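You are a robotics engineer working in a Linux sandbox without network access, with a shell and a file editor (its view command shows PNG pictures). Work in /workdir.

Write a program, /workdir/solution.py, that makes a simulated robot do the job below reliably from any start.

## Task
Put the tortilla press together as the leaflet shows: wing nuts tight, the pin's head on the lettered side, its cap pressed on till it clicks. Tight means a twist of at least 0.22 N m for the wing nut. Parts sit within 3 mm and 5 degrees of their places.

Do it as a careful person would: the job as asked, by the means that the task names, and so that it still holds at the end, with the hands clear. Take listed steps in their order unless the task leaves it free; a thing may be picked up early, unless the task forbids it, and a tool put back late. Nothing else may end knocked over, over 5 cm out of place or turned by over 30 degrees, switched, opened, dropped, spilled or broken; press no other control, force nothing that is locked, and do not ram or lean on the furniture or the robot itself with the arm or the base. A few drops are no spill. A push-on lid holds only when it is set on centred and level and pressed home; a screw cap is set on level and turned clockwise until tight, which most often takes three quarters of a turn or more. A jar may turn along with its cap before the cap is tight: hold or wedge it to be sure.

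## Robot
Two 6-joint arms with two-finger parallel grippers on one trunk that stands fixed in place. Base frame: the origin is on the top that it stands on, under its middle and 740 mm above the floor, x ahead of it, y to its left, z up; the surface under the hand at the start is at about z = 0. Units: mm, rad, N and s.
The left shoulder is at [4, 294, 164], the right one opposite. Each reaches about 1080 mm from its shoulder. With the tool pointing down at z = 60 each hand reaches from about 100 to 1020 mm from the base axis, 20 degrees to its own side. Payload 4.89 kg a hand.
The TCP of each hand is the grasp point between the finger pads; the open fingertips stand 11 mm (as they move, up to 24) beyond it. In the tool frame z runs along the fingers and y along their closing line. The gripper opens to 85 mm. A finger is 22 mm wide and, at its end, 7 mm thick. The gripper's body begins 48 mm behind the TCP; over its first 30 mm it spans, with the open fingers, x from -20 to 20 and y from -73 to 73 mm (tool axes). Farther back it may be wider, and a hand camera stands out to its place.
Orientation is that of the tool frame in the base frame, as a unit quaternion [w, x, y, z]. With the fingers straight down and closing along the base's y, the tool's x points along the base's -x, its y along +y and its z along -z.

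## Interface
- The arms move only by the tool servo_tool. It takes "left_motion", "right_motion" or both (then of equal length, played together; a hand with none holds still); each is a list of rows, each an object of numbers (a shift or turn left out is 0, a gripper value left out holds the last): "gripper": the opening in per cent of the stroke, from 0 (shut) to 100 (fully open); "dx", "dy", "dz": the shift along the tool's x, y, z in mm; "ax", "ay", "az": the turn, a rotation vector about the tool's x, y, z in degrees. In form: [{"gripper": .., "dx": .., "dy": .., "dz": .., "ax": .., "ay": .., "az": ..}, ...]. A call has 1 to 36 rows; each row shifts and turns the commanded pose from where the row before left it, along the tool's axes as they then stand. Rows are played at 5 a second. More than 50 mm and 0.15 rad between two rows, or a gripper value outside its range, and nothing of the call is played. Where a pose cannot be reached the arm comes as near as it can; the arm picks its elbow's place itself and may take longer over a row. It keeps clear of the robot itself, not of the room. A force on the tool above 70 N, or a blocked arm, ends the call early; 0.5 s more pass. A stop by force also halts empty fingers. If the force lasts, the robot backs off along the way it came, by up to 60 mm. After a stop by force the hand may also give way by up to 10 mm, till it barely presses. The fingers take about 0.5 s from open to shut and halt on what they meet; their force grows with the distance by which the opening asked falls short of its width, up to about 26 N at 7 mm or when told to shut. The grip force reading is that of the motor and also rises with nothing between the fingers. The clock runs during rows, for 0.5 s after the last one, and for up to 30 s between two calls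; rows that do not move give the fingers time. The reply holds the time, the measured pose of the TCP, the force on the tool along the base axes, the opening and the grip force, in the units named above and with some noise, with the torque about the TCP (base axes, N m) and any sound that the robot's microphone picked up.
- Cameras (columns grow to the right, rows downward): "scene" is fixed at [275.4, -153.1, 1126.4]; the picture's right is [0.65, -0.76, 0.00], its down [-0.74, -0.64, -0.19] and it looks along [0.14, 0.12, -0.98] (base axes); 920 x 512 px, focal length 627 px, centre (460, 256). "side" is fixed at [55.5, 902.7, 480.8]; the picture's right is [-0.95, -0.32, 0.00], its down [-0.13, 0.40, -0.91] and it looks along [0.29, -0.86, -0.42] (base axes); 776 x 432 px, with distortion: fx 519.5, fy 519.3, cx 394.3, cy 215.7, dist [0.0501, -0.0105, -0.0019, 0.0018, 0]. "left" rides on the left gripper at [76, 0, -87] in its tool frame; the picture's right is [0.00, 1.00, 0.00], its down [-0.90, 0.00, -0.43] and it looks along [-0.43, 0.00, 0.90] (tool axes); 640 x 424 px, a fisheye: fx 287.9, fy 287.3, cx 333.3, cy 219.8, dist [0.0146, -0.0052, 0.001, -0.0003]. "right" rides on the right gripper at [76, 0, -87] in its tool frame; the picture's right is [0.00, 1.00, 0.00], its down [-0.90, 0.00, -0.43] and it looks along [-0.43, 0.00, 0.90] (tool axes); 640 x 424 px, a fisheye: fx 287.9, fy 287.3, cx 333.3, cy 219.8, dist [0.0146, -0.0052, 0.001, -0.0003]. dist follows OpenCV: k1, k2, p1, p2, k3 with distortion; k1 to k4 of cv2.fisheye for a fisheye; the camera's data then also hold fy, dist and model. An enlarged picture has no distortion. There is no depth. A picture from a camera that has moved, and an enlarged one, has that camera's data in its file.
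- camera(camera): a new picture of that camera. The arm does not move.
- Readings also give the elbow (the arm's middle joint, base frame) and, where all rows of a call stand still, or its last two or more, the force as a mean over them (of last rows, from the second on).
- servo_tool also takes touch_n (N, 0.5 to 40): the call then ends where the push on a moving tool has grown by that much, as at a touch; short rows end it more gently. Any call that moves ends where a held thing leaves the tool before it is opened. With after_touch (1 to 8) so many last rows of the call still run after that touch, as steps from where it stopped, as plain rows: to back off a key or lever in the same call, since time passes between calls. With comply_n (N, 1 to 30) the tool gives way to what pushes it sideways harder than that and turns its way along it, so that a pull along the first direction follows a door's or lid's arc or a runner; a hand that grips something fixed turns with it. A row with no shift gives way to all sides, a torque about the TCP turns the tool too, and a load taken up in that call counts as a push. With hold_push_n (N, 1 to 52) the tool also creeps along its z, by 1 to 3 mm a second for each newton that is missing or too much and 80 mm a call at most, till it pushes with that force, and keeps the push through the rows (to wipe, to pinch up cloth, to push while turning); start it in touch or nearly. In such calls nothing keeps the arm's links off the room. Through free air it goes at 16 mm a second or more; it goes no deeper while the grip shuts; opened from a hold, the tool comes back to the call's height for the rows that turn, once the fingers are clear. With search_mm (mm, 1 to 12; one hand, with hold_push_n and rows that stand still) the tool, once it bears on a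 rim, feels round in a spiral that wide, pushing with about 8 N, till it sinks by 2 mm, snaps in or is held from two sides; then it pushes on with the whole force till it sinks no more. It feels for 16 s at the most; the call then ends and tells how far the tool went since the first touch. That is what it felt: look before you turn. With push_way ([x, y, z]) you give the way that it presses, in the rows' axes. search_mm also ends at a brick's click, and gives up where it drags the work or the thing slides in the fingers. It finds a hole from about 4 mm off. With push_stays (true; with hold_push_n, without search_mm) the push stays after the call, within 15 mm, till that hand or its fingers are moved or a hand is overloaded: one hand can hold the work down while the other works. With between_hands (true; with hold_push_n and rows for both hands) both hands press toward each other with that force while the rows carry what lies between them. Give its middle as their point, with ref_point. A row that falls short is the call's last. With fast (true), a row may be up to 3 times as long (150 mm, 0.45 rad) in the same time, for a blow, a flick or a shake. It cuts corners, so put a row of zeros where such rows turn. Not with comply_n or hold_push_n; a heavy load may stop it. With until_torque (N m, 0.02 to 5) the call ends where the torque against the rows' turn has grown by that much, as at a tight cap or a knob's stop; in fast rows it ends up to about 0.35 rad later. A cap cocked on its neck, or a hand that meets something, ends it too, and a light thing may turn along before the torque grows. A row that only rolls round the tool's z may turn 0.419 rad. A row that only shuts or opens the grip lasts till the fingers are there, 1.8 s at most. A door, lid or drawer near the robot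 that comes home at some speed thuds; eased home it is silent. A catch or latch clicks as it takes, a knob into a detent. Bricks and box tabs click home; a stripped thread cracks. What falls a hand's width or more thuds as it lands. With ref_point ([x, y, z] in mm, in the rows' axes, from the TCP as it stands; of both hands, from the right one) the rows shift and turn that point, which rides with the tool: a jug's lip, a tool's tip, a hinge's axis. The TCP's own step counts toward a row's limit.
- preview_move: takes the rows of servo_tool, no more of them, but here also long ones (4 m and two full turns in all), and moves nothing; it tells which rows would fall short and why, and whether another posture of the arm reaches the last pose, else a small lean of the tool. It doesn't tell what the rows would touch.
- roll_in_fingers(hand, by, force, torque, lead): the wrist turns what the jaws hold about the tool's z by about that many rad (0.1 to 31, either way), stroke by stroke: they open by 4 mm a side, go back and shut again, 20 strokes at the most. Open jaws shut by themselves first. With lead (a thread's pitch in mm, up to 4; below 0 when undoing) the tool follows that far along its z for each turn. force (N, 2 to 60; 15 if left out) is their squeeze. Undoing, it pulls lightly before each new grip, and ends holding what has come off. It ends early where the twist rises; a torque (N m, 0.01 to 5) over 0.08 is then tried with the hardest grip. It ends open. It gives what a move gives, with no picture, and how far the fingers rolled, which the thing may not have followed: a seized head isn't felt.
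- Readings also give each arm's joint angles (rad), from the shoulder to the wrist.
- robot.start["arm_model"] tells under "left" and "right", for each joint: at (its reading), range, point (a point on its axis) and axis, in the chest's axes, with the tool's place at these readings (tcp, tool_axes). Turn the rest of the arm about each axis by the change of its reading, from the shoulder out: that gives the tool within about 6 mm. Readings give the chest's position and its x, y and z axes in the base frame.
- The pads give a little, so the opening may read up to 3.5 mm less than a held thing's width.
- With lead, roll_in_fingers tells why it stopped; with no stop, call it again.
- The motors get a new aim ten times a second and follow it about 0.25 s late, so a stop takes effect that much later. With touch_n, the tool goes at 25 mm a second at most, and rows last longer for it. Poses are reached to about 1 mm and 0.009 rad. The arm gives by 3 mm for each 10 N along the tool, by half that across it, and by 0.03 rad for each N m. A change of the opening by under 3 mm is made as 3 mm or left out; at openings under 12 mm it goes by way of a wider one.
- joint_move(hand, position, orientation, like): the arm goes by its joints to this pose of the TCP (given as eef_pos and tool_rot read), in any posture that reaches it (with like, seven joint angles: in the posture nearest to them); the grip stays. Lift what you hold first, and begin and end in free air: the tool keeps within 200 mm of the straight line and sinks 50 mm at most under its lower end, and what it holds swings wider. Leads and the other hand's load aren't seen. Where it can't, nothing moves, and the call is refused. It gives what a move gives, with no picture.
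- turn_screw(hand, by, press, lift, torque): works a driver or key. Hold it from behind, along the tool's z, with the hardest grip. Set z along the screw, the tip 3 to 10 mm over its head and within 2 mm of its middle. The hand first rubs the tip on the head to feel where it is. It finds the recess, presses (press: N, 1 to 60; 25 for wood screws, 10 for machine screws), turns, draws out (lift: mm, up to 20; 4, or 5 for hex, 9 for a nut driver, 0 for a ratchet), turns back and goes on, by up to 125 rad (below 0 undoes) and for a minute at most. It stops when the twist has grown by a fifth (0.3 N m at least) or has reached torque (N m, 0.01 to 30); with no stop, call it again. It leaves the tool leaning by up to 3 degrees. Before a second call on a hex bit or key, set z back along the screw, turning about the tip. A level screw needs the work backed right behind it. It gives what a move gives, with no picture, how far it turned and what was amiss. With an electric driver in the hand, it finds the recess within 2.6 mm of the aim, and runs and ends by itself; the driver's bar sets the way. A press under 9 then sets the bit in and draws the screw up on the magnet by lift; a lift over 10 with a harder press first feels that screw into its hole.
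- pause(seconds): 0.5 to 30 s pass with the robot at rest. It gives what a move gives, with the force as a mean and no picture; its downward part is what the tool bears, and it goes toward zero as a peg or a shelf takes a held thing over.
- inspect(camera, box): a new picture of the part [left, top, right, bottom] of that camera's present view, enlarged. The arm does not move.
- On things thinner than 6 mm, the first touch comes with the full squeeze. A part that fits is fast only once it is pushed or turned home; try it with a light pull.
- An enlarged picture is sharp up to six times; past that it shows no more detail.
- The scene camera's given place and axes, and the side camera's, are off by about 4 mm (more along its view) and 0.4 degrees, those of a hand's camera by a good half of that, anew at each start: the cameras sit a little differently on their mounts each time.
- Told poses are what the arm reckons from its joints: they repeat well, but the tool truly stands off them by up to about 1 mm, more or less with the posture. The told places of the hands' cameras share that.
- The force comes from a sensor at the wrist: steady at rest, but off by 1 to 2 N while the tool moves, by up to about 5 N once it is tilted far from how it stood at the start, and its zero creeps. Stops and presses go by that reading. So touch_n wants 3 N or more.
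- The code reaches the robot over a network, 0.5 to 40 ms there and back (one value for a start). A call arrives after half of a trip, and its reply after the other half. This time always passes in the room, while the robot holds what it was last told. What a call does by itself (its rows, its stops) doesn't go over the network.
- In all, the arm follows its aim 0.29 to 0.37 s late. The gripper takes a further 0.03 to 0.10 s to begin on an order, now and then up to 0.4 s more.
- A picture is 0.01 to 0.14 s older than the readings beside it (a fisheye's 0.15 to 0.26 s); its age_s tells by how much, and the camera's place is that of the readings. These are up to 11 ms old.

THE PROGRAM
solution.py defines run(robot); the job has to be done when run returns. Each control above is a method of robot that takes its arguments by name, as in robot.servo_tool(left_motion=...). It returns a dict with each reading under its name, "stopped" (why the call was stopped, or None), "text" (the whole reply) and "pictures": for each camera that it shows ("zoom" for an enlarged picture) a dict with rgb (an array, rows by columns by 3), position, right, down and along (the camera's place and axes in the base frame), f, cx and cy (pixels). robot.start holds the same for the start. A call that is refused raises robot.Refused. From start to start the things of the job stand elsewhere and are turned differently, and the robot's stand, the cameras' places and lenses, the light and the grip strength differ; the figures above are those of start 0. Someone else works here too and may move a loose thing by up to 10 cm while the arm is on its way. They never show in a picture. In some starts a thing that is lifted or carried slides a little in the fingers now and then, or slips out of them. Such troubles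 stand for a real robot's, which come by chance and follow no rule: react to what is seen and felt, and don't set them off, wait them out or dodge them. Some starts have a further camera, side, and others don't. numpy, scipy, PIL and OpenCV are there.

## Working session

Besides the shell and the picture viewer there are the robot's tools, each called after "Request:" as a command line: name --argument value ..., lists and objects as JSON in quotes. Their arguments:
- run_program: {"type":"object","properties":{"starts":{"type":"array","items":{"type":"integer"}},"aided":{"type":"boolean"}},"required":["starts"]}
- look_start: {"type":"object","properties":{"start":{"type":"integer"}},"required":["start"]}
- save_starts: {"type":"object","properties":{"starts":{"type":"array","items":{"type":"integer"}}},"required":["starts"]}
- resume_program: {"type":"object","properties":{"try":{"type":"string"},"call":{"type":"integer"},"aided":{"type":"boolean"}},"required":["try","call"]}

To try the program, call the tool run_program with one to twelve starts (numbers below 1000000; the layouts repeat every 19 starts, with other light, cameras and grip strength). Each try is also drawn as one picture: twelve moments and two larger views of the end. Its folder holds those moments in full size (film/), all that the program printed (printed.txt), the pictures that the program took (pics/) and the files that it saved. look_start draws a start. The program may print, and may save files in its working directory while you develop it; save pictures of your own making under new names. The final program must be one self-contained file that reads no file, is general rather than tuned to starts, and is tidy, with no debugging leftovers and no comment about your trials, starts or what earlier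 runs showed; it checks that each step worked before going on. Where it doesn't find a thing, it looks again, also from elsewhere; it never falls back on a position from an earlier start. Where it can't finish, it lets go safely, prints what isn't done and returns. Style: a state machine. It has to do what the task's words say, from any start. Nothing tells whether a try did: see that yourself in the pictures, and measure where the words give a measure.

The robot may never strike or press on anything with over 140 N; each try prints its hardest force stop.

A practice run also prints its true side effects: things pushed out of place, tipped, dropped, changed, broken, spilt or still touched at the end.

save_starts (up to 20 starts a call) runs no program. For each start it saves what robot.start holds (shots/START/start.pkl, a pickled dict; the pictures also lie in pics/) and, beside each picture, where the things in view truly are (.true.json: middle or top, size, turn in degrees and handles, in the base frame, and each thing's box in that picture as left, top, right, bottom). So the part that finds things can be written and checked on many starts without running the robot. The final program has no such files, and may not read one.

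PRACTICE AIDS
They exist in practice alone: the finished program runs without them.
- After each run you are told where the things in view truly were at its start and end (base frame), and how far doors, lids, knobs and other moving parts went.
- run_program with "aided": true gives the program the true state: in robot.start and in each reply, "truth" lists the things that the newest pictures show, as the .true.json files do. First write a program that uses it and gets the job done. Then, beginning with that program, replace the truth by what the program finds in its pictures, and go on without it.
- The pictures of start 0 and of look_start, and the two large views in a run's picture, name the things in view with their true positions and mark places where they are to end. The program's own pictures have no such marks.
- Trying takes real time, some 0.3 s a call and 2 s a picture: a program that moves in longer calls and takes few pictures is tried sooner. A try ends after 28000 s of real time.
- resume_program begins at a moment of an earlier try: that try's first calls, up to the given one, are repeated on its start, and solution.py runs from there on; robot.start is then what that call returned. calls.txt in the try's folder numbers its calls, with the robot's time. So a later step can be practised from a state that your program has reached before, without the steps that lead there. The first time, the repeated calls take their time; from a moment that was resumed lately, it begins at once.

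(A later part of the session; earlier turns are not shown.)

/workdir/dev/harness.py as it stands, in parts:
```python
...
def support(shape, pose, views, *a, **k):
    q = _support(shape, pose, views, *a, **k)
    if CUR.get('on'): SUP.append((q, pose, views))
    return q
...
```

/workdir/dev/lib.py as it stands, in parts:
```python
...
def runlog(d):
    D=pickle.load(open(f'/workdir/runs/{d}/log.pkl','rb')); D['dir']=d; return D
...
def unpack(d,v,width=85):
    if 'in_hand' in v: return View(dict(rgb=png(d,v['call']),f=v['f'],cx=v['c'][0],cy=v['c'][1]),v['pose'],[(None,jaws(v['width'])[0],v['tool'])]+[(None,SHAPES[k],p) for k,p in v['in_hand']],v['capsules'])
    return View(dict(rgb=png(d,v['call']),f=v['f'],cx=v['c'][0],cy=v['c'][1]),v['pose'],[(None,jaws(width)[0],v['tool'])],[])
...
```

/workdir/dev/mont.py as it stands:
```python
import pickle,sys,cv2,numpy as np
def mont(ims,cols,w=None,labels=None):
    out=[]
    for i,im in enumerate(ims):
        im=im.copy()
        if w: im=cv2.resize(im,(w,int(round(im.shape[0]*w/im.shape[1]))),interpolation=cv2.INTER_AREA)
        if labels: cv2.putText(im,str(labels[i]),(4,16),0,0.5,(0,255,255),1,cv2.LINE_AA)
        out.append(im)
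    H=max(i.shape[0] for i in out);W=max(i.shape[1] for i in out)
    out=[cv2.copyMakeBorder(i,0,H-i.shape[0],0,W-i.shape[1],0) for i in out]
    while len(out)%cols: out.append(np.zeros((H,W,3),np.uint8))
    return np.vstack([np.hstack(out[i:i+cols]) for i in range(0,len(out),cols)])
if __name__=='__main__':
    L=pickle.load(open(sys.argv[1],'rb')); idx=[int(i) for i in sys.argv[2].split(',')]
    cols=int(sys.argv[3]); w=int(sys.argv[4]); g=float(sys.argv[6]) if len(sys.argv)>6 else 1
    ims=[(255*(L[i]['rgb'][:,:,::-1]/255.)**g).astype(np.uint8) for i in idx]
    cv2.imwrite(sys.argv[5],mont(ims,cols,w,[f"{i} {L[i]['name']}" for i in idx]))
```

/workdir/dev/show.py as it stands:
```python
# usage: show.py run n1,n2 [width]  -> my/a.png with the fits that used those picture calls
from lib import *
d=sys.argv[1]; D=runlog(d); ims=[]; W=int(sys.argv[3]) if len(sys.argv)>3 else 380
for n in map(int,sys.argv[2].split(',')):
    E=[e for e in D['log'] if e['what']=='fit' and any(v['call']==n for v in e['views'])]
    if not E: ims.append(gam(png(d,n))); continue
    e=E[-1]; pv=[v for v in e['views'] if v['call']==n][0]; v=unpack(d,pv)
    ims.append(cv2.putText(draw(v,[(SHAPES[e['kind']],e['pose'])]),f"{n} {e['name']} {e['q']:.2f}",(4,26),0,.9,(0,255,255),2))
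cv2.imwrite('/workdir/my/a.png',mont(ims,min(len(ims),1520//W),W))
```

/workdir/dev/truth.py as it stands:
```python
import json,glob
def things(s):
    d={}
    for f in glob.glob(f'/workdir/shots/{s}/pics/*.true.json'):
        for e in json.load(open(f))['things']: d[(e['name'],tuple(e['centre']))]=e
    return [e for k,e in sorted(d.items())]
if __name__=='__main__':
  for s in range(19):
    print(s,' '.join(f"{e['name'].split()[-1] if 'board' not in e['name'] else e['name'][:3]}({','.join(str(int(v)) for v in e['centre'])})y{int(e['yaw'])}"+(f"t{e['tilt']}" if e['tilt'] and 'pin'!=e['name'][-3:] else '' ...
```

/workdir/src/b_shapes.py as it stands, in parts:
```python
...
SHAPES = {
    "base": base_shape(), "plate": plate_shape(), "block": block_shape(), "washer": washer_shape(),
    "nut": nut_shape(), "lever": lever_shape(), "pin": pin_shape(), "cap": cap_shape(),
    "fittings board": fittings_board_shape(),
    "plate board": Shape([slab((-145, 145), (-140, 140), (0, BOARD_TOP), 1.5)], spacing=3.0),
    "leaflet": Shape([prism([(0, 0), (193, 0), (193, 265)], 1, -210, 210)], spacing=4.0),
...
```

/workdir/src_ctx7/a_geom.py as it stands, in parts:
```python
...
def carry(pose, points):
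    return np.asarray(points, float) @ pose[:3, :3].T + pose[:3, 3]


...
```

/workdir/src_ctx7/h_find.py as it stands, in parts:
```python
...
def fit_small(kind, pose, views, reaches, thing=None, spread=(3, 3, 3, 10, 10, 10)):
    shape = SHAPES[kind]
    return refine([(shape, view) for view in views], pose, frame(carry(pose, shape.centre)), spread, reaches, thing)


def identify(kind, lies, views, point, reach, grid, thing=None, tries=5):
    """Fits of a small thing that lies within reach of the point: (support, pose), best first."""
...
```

```bash
cd /workdir; sed -n 186,280p src/h_find.py; grep -n "^def slide" -A34 src/c_vision.py; cat /tmp/t10.txt | grep NONE | cut -c1-400; cat /tmp/t10.txt | awk '{print $1, $(NF-5),$(NF-4),$(NF-3),$(NF-2),$(NF-1),$NF}' | paste -sd';'
```

```text
def strange_edges(view, room):
    """The edges in each direction that no known thing accounts for, and where the view can tell."""
    mask = open_ground(view, room, FLATS)
    for thing in room.things:
        if thing.kind in FLATS:
            for corner in carry(thing.pose, thing.shape.solids[0].corners[2::5]):
                cv2.circle(mask, view.project(corner).astype(int), round(7 * view.scale(corner)), 0, -1)
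    contrast = view.edges[0] * mask
    return view.strength(contrast) * contrast / (contrast + 0.04), mask


def strange_spots(views, room):
    """The map of places where unaccounted edges cross, as they do all round a small part."""
    crossings, masks = [], []
    for view in views:
        edges, mask = strange_edges(view, room)
        gathered = np.array([cv2.GaussianBlur(image, (0, 0), 6 * view.focal / view.pose[2, 3]) for image in edges])
        crossings.append(np.minimum(gathered, np.roll(gathered, DIRECTIONS // 2, 0)).mean(0))
        masks.append(cv2.dilate(mask, np.ones((17, 17), np.uint8)))
    return blend(views, crossings, masks, 14)[..., 0]


def fit_small(kind, pose, views, reaches, thing=None, spread=(3, 3, 3, 10, 10, 10)):
    shape = SHAPES[kind]
    return refine([(shape, view) for view in views], pose, frame(carry(pose, shape.centre)), spread, reaches, thing)


def identify(kind, lies, views, point, reach, grid, thing=None, tries=5):
    """Fits of a small thing that lies within reach of the point: (support, pose), best first."""
    shape = SHAPES[kind]
    poses = [moved(turn(Z, yaw) @ turn(Y, pitch) @ turn(X, roll) @ shift(*-shape.centre), point)
             for roll, pitch, step, whole in lies for yaw in range(0, whole, step)]
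    fits = [fit_small(kind, pose, views, grid * np.array([2.5, 1.8, 1.2, 0.8]), thing)
            for pose in slide(shape, poses, views, reach, thing, grid)[:tries]]
    return sorted(((support(shape, pose, views, thing, 0.45 * grid), pose) for pose in fits), key=lambda fit: -fit[0])


def redness(kind, pose, views):
    corners = SHAPES[kind].solids[0].corners
    points = carry(pose, (corners + corners.mean(0)) / 2)
    seen = np.vstack([view.colours(points) for view in views])
    return float(np.median(seen[:, 1])) if len(seen) else 0.0


def name_spot(kinds, views, room, point):
    """The kind of thing that best accounts for the edges at a point: (merit, kind, pose)."""
    views = [view for view in views if view.contains(view.project(point))]
    show_room(views, room)
    strange = [strange_edges(view, room)[0].max(0) * view.silhouette([lathe([(20, -1), (20, 1)])], frame(point))
               for view in views]
    options = []
    for kind in kinds:
        shape = SHAPES[kind]
        share, pose = identify(kind, LIES[kind][0], views, point, (shape.radius, shape.radius, 8), 1.6, tries=3)[0]
        inside = sum(np.sum(edges * view.silhouette(shape.solids, pose, 2.5)) for edges, view in zip(strange, views))
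        covered = inside / (1e-6 + sum(np.sum(edges) for edges in strange))
        red = redness(kind, pose, views)
        suits = red > 0.6 if kind == "cap" else 0.15 < red < 1.0 if kind == "block" else red < 0.6
        options.append((share * covered ** 0.5 * (1 if suits else 0.4), kind, pose))
    return max(options, key=lambda option: option[0])


def missing_small(room):
    return [kind for kind, count in WANTED.items() if len(room.all(kind)) < count]


def find_small(views, room, ruled_out):
    """Add the small things that the room lacks: those on their holders, then those that lie about."""
    def kinds_at(point):
        return [kind for kind in missing_small(room) if allowed(kind, point, ruled_out)]

    board = room.first("fittings board")
    show_room(views, room)
    for kind, holder in HOLDERS if board else ():
        point = carry(board.pose, holder)
        if kind in kinds_at(point) and all(np.linalg.norm(thing.middle - point) > 12 for thing in room.all(kind)):
            share, pose = identify(kind, LIES[kind][0], views, point, (8, 8, 3), 1.6, tries=3)[0]
            if share > 0.75 * SURE[kind]:
                room.things.append(Thing(kind, pose))
    tried = []
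    while missing_small(room) and len(tried) < 14:
        spots = strange_spots(views, room)
        for cell in tried:
            cv2.circle(spots, cell, 8, 0, -1)
        tried.append(cv2.minMaxLoc(spots)[3])
        point = np.array([MAP_X[tried[-1][1]], MAP_Y[tried[-1][0]], 0])
        point[2] = room.height(point) + 9
        if kinds_at(point):
            merit, kind, pose = name_spot(kinds_at(point), views, room, point)
            if merit > 0.3:
                room.things.append(Thing(kind, pose))
195:def slide(shape, poses, views, reach, thing=None, grid=0.8):
196-    """Shift each pose, all about the same middle, to where it matches best; best ones first."""
197-    middle = carry(poses[0], shape.centre)
198-    offsets = np.stack(np.meshgrid(*[np.arange(-round(r / grid / k), round(r / grid / k) + 1) * grid * k
199-                                     for r, k in zip(reach, (1, 1, 2))]), -1).reshape(-1, 3)
200-    tables = []
201-    for view in views:
202-        zoom = min(1.0, 1 / (grid * view.scale(middle)))
203-        cells = np.round((view.project(middle + offsets) - view.project(middle)) * zoom).astype(int)
204-        border = int(np.abs(cells).max()) + 1
205-        kernel = np.ones((2 * round(0.7 / zoom) + 1,) * 2, np.uint8)
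206-        maps = [cv2.resize(cv2.dilate(view.strength(cv2.blur(m, (3, 3))), kernel), None, fx=zoom, fy=zoom,
207-                           interpolation=cv2.INTER_AREA) for m in view.edges[0]]
208-        maps = np.pad([cv2.GaussianBlur(m, (0, 0), 0.7) for m in maps], ((0, 0), (border,) * 2, (border,) * 2))
209-        windows = np.lib.stride_tricks.sliding_window_view(maps, (2 * border + 1,) * 2, (1, 2))
210-        tables.append((view, zoom, cells + border, windows))
211-    ranked = []
212-    for pose in poses:
213-        found, total = np.zeros(len(offsets)), 5.0
214-        for view, zoom, cells, windows in tables:
215-            index, pixels, normals = view.outline(shape, pose, thing, blocked=len(poses) == 1)
216-            some = slice(None, None, len(index) // 150 + 1)
217-            x, y = np.minimum((pixels[some] + 0.5) * zoom, np.array(windows.shape[2:0:-1]) - 1).astype(int).T
218-            weights = shape.weights[index[some]].astype(np.float32) * some.step
219-            table = np.tensordot(weights, windows[direction_bins(normals[some]), y, x], 1)
220-            found += table[cells[:, 1], cells[:, 0]]
221-            total += weights.sum()
222-        best = found.argmax()
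223-        ranked.append((found[best] / total, moved(pose, offsets[best])))
224-    return [pose for _, pose in sorted(ranked, key=lambda entry: -entry[0])]
```

```bash
cd /workdir; grep -E "examine|^    base|confirm" runs/035_start1025/trace.txt | tail -n +12 | sed 's/  */ /g; s/base.*leaflet \[[^]]*\]//' | cut -c1-200 | head -14; python3 dev/show.py 035_start1025 $(grep "examine block" runs/035_start1025/trace.txt | sed -n '3p;4p' | sed 's/.*pics \[//; s/\].*//; s/ //g' | paste -sd,) 300; grep -E "examine lever" runs/035_start1010/trace.txt | head -2
```

```text
 ; lever [216, 163, 12]; washer [399, -180, 20]; washer [399, -240, 20]; pin [391, -306, 22]; nut [245, -88, 10]; nut [210, -152, 10]; cap [461, -383, 10]; block [362, -64, 42]
 examine block q=0.46 moved [-2.2 -8.1 -2.3 -8.7 -1.7 9.8] pics [175, 177, 179] 
 ; lever [216, 163, 12]; washer [399, -180, 20]; washer [399, -240, 20]; pin [391, -306, 22]; nut [245, -88, 10]; nut [210, -152, 10]; cap [461, -383, 10]; block [364, -68, 31]
 examine block q=0.40 moved [ 13.3 7.7 5.1 -58.8 -70.5 62.3] pics [191, 193, 195] 
 ; lever [216, 163, 12]; washer [399, -180, 20]; washer [399, -240, 20]; pin [391, -306, 22]; nut [245, -88, 10]; nut [210, -152, 10]; cap [461, -383, 10]; block [359, -66, 47]
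 examine block q=0.40 moved [ 1.9 -2.6 -0.9 -13.6 19.6 -1. ] pics [209, 211, 213] 
 ; lever [216, 163, 12]; washer [399, -180, 20]; washer [399, -240, 20]; pin [391, -306, 22]; nut [245, -88, 10]; nut [210, -152, 10]; cap [461, -383, 10]; block [364, -64, 36]
 ; lever [216, 163, 12]; washer [399, -180, 20]; washer [399, -240, 20]; pin [391, -306, 22]; nut [245, -88, 10]; nut [210, -152, 10]; cap [461, -383, 10]; block [364, -69, 31]
 examine block q=0.40 moved [12.3 12. 5.9 9.7 -3.9 92.6] pics [237, 239, 241] 
 ; lever [216, 163, 12]; washer [399, -180, 20]; washer [399, -240, 20]; pin [391, -306, 22]; nut [245, -88, 10]; nut [210, -152, 10]; cap [461, -383, 10]; block [427, 204, 36]
 ; lever [216, 163, 12]; washer [399, -180, 20]; washer [399, -240, 20]; pin [391, -306, 22]; nut [245, -88, 10]; nut [210, -152, 10]; cap [461, -383, 10]; block [468, 191, 29]
 examine block q=0.55 moved [ -9.1 -6.8 -1.8 -7.4 -3.2 -93.1] pics [266, 268, 270] 
 ; lever [216, 163, 12]; washer [399, -180, 20]; washer [399, -240, 20]; pin [391, -306, 22]; nut [245, -88, 10]; nut [210, -152, 10]; cap [461, -383, 10]; block [363, -68, 31]
 examine block q=0.37 moved [ 13.8 9.7 4.1 -58.6 -68.3 64.7] pics [283, 285, 287] 
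   examine lever q=0.96 moved [-0.6  0.1  3.7 -2.1 -1.1  0.1] pics [468, 470, 472, 474] 
   examine lever q=0.69 moved [ 0.2  0.5 -0.2  1.5  0.4  0. ] pics [507, 509, 511, 513] 
```

View /workdir/my/a.png

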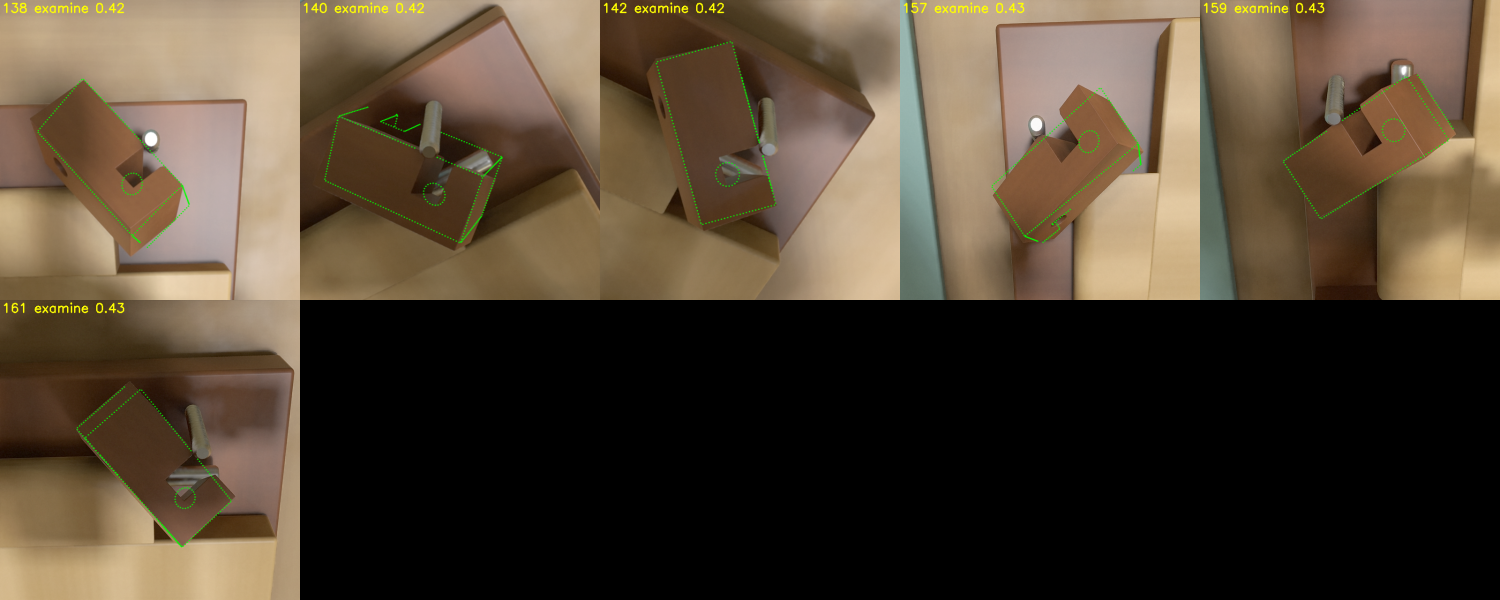

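```bash
cd /workdir/dev; cat /tmp/t10.txt | cut -c1-20 | wc -l; grep NONE /tmp/t10.txt | cut -c1-300; awk '{print $1, $(NF-5),$(NF-4),$(NF-3),$(NF-2),$(NF-1),$NF}' /tmp/t10.txt | paste -sd';'; cat > t39.py <<'EOF'
from lib import *
cv2.setNumThreads(1)
d='035_start1025'; D=runlog(d)
E=[e for e in D['log'] if e['what']=='fit' and e['name']=='examine' and e['q']<.5][:4]
for e in E:
    views=[unpack(d,v) for v in e['views']]; mid=carry(e['before'],SHAPES['block'].centre)
    for step,grid,tries in ((20,2.4,12),(20,1.8,12),(24,2.4,16)):
        t0=time.time()
        lies=[(r,p,step,360) for r in range(0,360,step) for p in range(-3*step,3*step+1,step)]
        fits=identify('block',lies,views,mid,(14,14,18),grid,None,tries)
        fits=[fit_small('block',p,views,(3,2,1.2,.7)) for q,p in fits[:4]]
        qs=[support(SHAPES['block'],p,views,None,.4) for p in fits]; p=fits[int(np.argmax(qs))]
        print(mid.round(),step,grid,np.round(qs,2),carry(p,(0,0,0)).round(),p[:3,2],round(time.time()-t0))
EOF
OMP_NUM_THREADS=1 python3 t39.py
```

```text
0

[343. -63.  40.] 20 2.4 [0.89 0.89 0.89 0.81] [359. -64.  49.] [0.74 0.53 0.4 ] 8
[343. -63.  40.] 20 1.8 [0.89 0.89 0.89 0.89] [359. -64.  49.] [0.74 0.53 0.4 ] 7
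[343. -63.  40.] 24 2.4 [0.89 0.89 0.81 0.81] [359. -64.  49.] [0.74 0.53 0.4 ] 6
[360. -70.  48.] 20 2.4 [0.84 0.84 0.84 0.8 ] [359. -64.  49.] [0.74 0.54 0.4 ] 8
[360. -70.  48.] 20 1.8 [0.84 0.84 0.79 0.8 ] [359. -64.  49.] [0.74 0.54 0.4 ] 7
[360. -70.  48.] 24 2.4 [0.84 0.84 0.8  0.84] [359. -64.  49.] [0.74 0.54 0.4 ] 6
[362. -64.  42.] 20 2.4 [0.88 0.88 0.83 0.83] [359. -64.  49.] [0.74 0.53 0.4 ] 8
[362. -64.  42.] 20 1.8 [0.88 0.88 0.83 0.82] [359. -64.  49.] [0.74 0.53 0.4 ] 7
[362. -64.  42.] 24 2.4 [0.88 0.88 0.82 0.83] [359. -64.  49.] [0.74 0.53 0.4 ] 6
[364. -68.  31.] 20 2.4 [0.86 0.86 0.86 0.43] [359. -64.  49.] [0.74 0.54 0.39] 9
[364. -68.  31.] 20 1.8 [0.86 0.86 0.42 0.37] [359. -64.  49.] [0.74 0.54 0.39] 9
[364. -68.  31.] 24 2.4 [0.86 0.53 0.53 0.53] [359. -64.  49.] [0.74 0.54 0.39] 7
```

```bash
pgrep -af t10.py; cat /tmp/a.txt /tmp/b.txt | awk '{print $1, $(NF-5),$(NF-4),$(NF-3),$(NF-2),$(NF-1),$NF}' | paste -sd';'; cd /workdir; sed -n '/^class Shape/,/^def [a-z]/p' src/a_geom.py | head -75
```

```text
25983 /bin/bash dev/par.sh t10.py
0 r w20 g2 t4.2/59 p4.1/30 30;1 r|nu r|le l|pi l|ca r 14;2 r w20 g2 t3.2/46 p4.2/45 43;3 g2 t4.5/45 p2.9/45|pi r|ca r 16;4 r w20 g3 t12.4/44 p4.0/45 47;5 r w20 g2 t2.7/46 p4.2/45 40;6 r w20 g2 t3.2/46 p3.7/45 33;7 p2.4/15|nu l|le l|pi r|ca r 67;9 l w20 g2 t5.0/46 p2.9/45 69;10 l w20 g2 t2.8/46 p4.2/47 38;11 r w20 g2 t4.0/59 p4.0/30 28;12 r w20 g2 t3.3/46 p3.9/45 35;13 r w20 g2 t4.4/59 p4.1/30 32;14 l w20 g2 t3.1/45 p4.2/47 30;15 g2 t3.1/15 p0.9/20|pi r|ca l 63
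class Shape:
    """A rigid thing made of convex solids, with points spread along its edges."""

    def __init__(self, solids, holes=(), spacing=1.0):
        self.solids = solids
        edges = np.concatenate([solid.edges for solid in solids] + list(holes))
        spans = edges[:, 1] - edges[:, 0]
        lengths = np.linalg.norm(spans, axis=1)
        counts = np.maximum(1, np.round(lengths / spacing)).astype(int)
        index = np.repeat(np.arange(len(edges)), counts)
        share = np.concatenate([(np.arange(count) + 0.5) / count for count in counts])
        points = edges[index, 0] + spans[index] * share[:, None]
        one, two = edges[index, 2], edges[index, 3]
        bend = np.sum(one * two, 1)
        crease = bend < np.cos(np.radians(28))
        seam = np.zeros(len(points), bool)
        for a, b in ((one, two), (two, one)):
            seam |= (self.depth(points + 0.3 * a - 0.1 * b) < 0) & (self.depth(points + 0.3 * a + 0.1 * b) >= 0)
        keep = ~(crease & seam) & (self.depth(points) > -0.2)
        self.points, self.one, self.two = points[keep], one[keep], two[keep]
        self.tangents = unit(spans)[index][keep]
        self.weights = (lengths / counts)[index][keep]
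        self.crease = (crease | (bend > 1 - 1e-9))[keep]
        self.corners = np.vstack([solid.corners for solid in solids])
        self.centre = (self.corners.min(0) + self.corners.max(0)) / 2
        self.half = np.ptp(self.corners, axis=0) / 2
        self.radius = np.linalg.norm(self.corners - self.centre, axis=1).max()
        _, first = np.unique(np.round(self.points / (3 * spacing)), axis=0, return_index=True)
        self.skin = self.points[first]

    def depth(self, points):
        return np.min([solid.depth(points) for solid in self.solids], 0)

    def distance(self, points, radii=0.0):
        """The least gap to balls round these points; exact only where it is small."""
        gaps = (np.abs(points - self.centre) - self.half).max(1) - radii
        near = gaps < 16
        if near.any():
            gaps[near] = np.maximum(gaps[near], self.depth(points[near]) - np.broadcast_to(radii, gaps.shape)[near])
        return float(gaps.min())

    @cached_property
    def balls(self):
        """A few balls that cover the edges: rows of a middle and a radius."""
        cells = np.unique(np.round((self.skin - self.centre) / 28), axis=0, return_inverse=True)[1].ravel()
        groups = [self.skin[cells == cell] for cell in range(cells.max() + 1)]
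        return np.array([np.append(group.mean(0), np.linalg.norm(group - group.mean(0), axis=1).max())
                         for group in groups])

    def outline(self, eye):
        """Indices of the edge points that can be seen from the eye."""
        rays = eye - self.points
        one, two = np.sum(rays * self.one, 1) > 0, np.sum(rays * self.two, 1) > 0
        index = np.flatnonzero((one != two) | (self.crease & one))
        return index[~self.hides(self.points[index], eye, -0.15)]

    def hides(self, points, eye, margin):
        if not (np.linalg.norm(np.cross(self.centre - eye, unit(points - eye)), axis=1) < self.radius + 2).any():
            return np.zeros(len(points), bool)
        return np.any([solid.hides(points, eye, margin) for solid in self.solids], 0)
```

```bash
cd /workdir; sed -n '/^def fit_large/,/^def find_leaflet/p' src/h_find.py; grep -n "^def still_there" -A8 src/h_find.py
```

```text
def fit_large(kind, pose, views, reaches=(6, 4, 2.5, 1.5), thing=None):
    shape = SHAPES[kind]
    spread = (8, 8, 0.3, 2, 0.3, 4) if kind == "lever" else (8, 8, 0.01 if kind in BOARDS else 0.3, 0.02, 0.02, 4)
    return refine([(shape, view) for view in views], pose, pose @ shift(*shape.centre), spread, reaches, thing)


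def show_room(views, room):
    for view in views:
        view.mind(room.things)


def still_there(thing, views, least):
    pose = fit_large(thing.kind, thing.pose, views, thing=thing)
    return gap(pose, thing.pose)[0] < 8 and support(thing.shape, pose, views, thing, 1.5) > least


def allowed(kind, point, ruled_out):
    """Ruled out are pairs of a kind and a point where a close look did not bear it out."""
    return all(kind != other or np.linalg.norm((point - spot)[:2]) > 20 for other, spot in ruled_out)


def find_flat(kind, views, room, ruled_out):
    """The best pose of a large thing with a flat top, and how well the pictures bear it out."""
    size, middle, heights = FACES[kind]
    show_room(views, room)
    masks = [open_ground(view, room, BOARDS, 40) for view in views]
    fits, loose = [(0.0, frame())], [thing for thing in room.things if thing.kind not in BOARDS]
    for height in heights:
        for x, y, yaw in rectangles(views, masks, size, height, 5):
            if not allowed(kind, np.array([x, y, 0]), ruled_out) or (kind in BOARDS and room.height((x, y), loose)):
                continue
            for flip in range(0, 360, 90 if abs(size[0] - size[1]) <= 10 else 180):
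                pose = fit_large(kind, shift(x, y, height) @ turn(Z, yaw + flip) @ shift(*np.negative(middle)), views)
                fits.append((support(SHAPES[kind], pose, views, slack=1.5) * colour_fit(kind, pose, views), pose))
    return max(fits, key=lambda fit: fit[0])


def find_leaflet(views, room):
117:def still_there(thing, views, least):
118-    pose = fit_large(thing.kind, thing.pose, views, thing=thing)
119-    return gap(pose, thing.pose)[0] < 8 and support(thing.shape, pose, views, thing, 1.5) > least
120-
121-
122-def allowed(kind, point, ruled_out):
123-    """Ruled out are pairs of a kind and a point where a close look did not bear it out."""
124-    return all(kind != other or np.linalg.norm((point - spot)[:2]) > 20 for other, spot in ruled_out)
125-
```

```bash
cd /workdir; sed -n '/^FACES/,/^def fit_large/p' src/h_find.py | head -80
```

```text
FACES = {
    "base": ((300, 190), (0, 0, 23), (23,)),
    "plate": ((185, 180), (-117.5, 0, 17), (27, 17)),
    "plate board": ((290, 280), (0, 0, 9), (9,)),
    "fittings board": ((220, 240), (0, 0, 9), (9,)),
    "lever": ((256, 22), (122, 0, 12), (34, 24, 29)),
}


def table_edge(picture, eye, outward, across):
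    """How far the wood of the table reaches outward, in a wide picture; None where no edge shows."""
    steps = np.arange(450, 850, 4.0)
    pixels = fisheye_pixels(picture, carry(inverse(eye), steps[:, None, None] * outward + across))
    strip = cv2.remap(tones(picture["rgb"], 0.7), pixels.astype(np.float32) - 0.5, None, cv2.INTER_LINEAR)
    fall = np.convolve(np.percentile(strip[..., 1], 60, axis=1), np.repeat([-0.2, 0.2], 5), "valid")
    return float(steps[fall.argmax() + 4] + 2) if fall.max() > 0.06 else None


def on_map(view, image, height):
    """An image of this view laid out on the table's map; zero where the view has nothing."""
    pixels = view.project(np.stack(np.broadcast_arrays(MAP_X[:, None], MAP_Y, height), -1))
    return cv2.remap(image.astype(np.float32), pixels.astype(np.float32), None, cv2.INTER_LINEAR)


def open_ground(view, room, through, overhang=-20):
    """Where the view shows the table, or things of the kinds that are looked through."""
    x, y = (MAP_X[0], room.front - 12), (room.right + 20, room.right + TABLE_WIDTH + overhang)
    mask = (view.silhouette([box(x, y, (0, 25))], frame()) > view.robot_mask).astype(np.uint8)
    for thing in room.things:
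        margin = 16 if thing.kind == "leaflet" else 3.5
        mask &= 1 - view.silhouette(thing.shape.solids[thing.kind in through:], thing.pose, margin)
    mask[:4], mask[-4:], mask[:, :4], mask[:, -4:] = 0, 0, 0, 0
    return mask


def blend(views, images, masks, height):
    """The mean on the map of the views' images, each where its mask holds."""
    weights = [on_map(view, mask, height)[..., None] > 0.99 for view, mask in zip(views, masks)]
    total = sum(np.atleast_3d(on_map(view, image, height)) * weight
                for view, image, weight in zip(views, images, weights))
    return (total / np.maximum(sum(weights), 1)).astype(np.float32)


def edge_lean(view, height):
    """For each cell of the map, twice the direction across its edge, as a vector that grows with the contrast."""
    image = on_map(view, view.tones, height)
    gx, gy = cv2.Sobel(image, -1, 0, 1, scale=1 / 8), cv2.Sobel(image, -1, 1, 0, scale=1 / 8)
    xx, xy, yy = (gx * gx).sum(2), (gx * gy).sum(2), (gy * gy).sum(2)
    return np.dstack([xx - yy, 2 * xy]) / (xx + yy + 0.012 ** 2)[..., None]


def rectangles(views, masks, size, height, count):
    """The likeliest places of a level rectangle at this height: (x, y, yaw), best first."""
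    weights = [on_map(view, mask, height)[..., None] > 0.99 for view, mask in zip(views, masks)]
    lean = sum(edge_lean(view, height) * weight for view, weight in zip(views, weights)) / np.maximum(sum(weights), 1)
    lean = cv2.GaussianBlur(lean.astype(np.float32), (0, 0), 0.8)
    cells = np.array(lean.shape[:2])
    length, width = (round(edge / MAP_STEP / 2) for edge in size)
    found = []
    for yaw in np.arange(0, 180, 2.0):
        axes = turn(Z, yaw)[:2, :2]
        extent = (np.abs(axes.T) @ cells).astype(int)
        origin = cells / 2 - axes @ extent / 2
        turned = cv2.warpAffine(lean @ turn(Z, 2 * yaw)[:2, 0].astype(np.float32),
                                np.column_stack([axes[::-1, ::-1], origin[::-1]]), tuple(extent[::-1]),
                                flags=cv2.INTER_LINEAR | cv2.WARP_INVERSE_MAP)
        ends = cv2.blur(np.maximum(turned, 0), (2 * width + 1, 1))
        sides = cv2.blur(np.maximum(-turned, 0), (1, 2 * length + 1))
        score = sum(np.roll(np.sqrt(np.abs(edge)), side * step, axis) for side in SIDES
                    for edge, step, axis in ((ends, length, 0), (sides, width, 1)))
        for _ in range(3):
            best, cell = cv2.minMaxLoc(score)[1::2]
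            cv2.circle(score, cell, 5, 0, -1)
            found.append((best, *((origin + axes @ cell[::-1]) * MAP_STEP + (MAP_X[0], MAP_Y[0])), yaw))
    places = []
    for _, x, y, yaw in sorted(found, reverse=True):
        if all(np.hypot(x - a, y - b) > 9 or abs((yaw - c + 90) % 180 - 90) > 5 for a, b, c in places):
            places.append((x, y, yaw))
    return places[:count]
```

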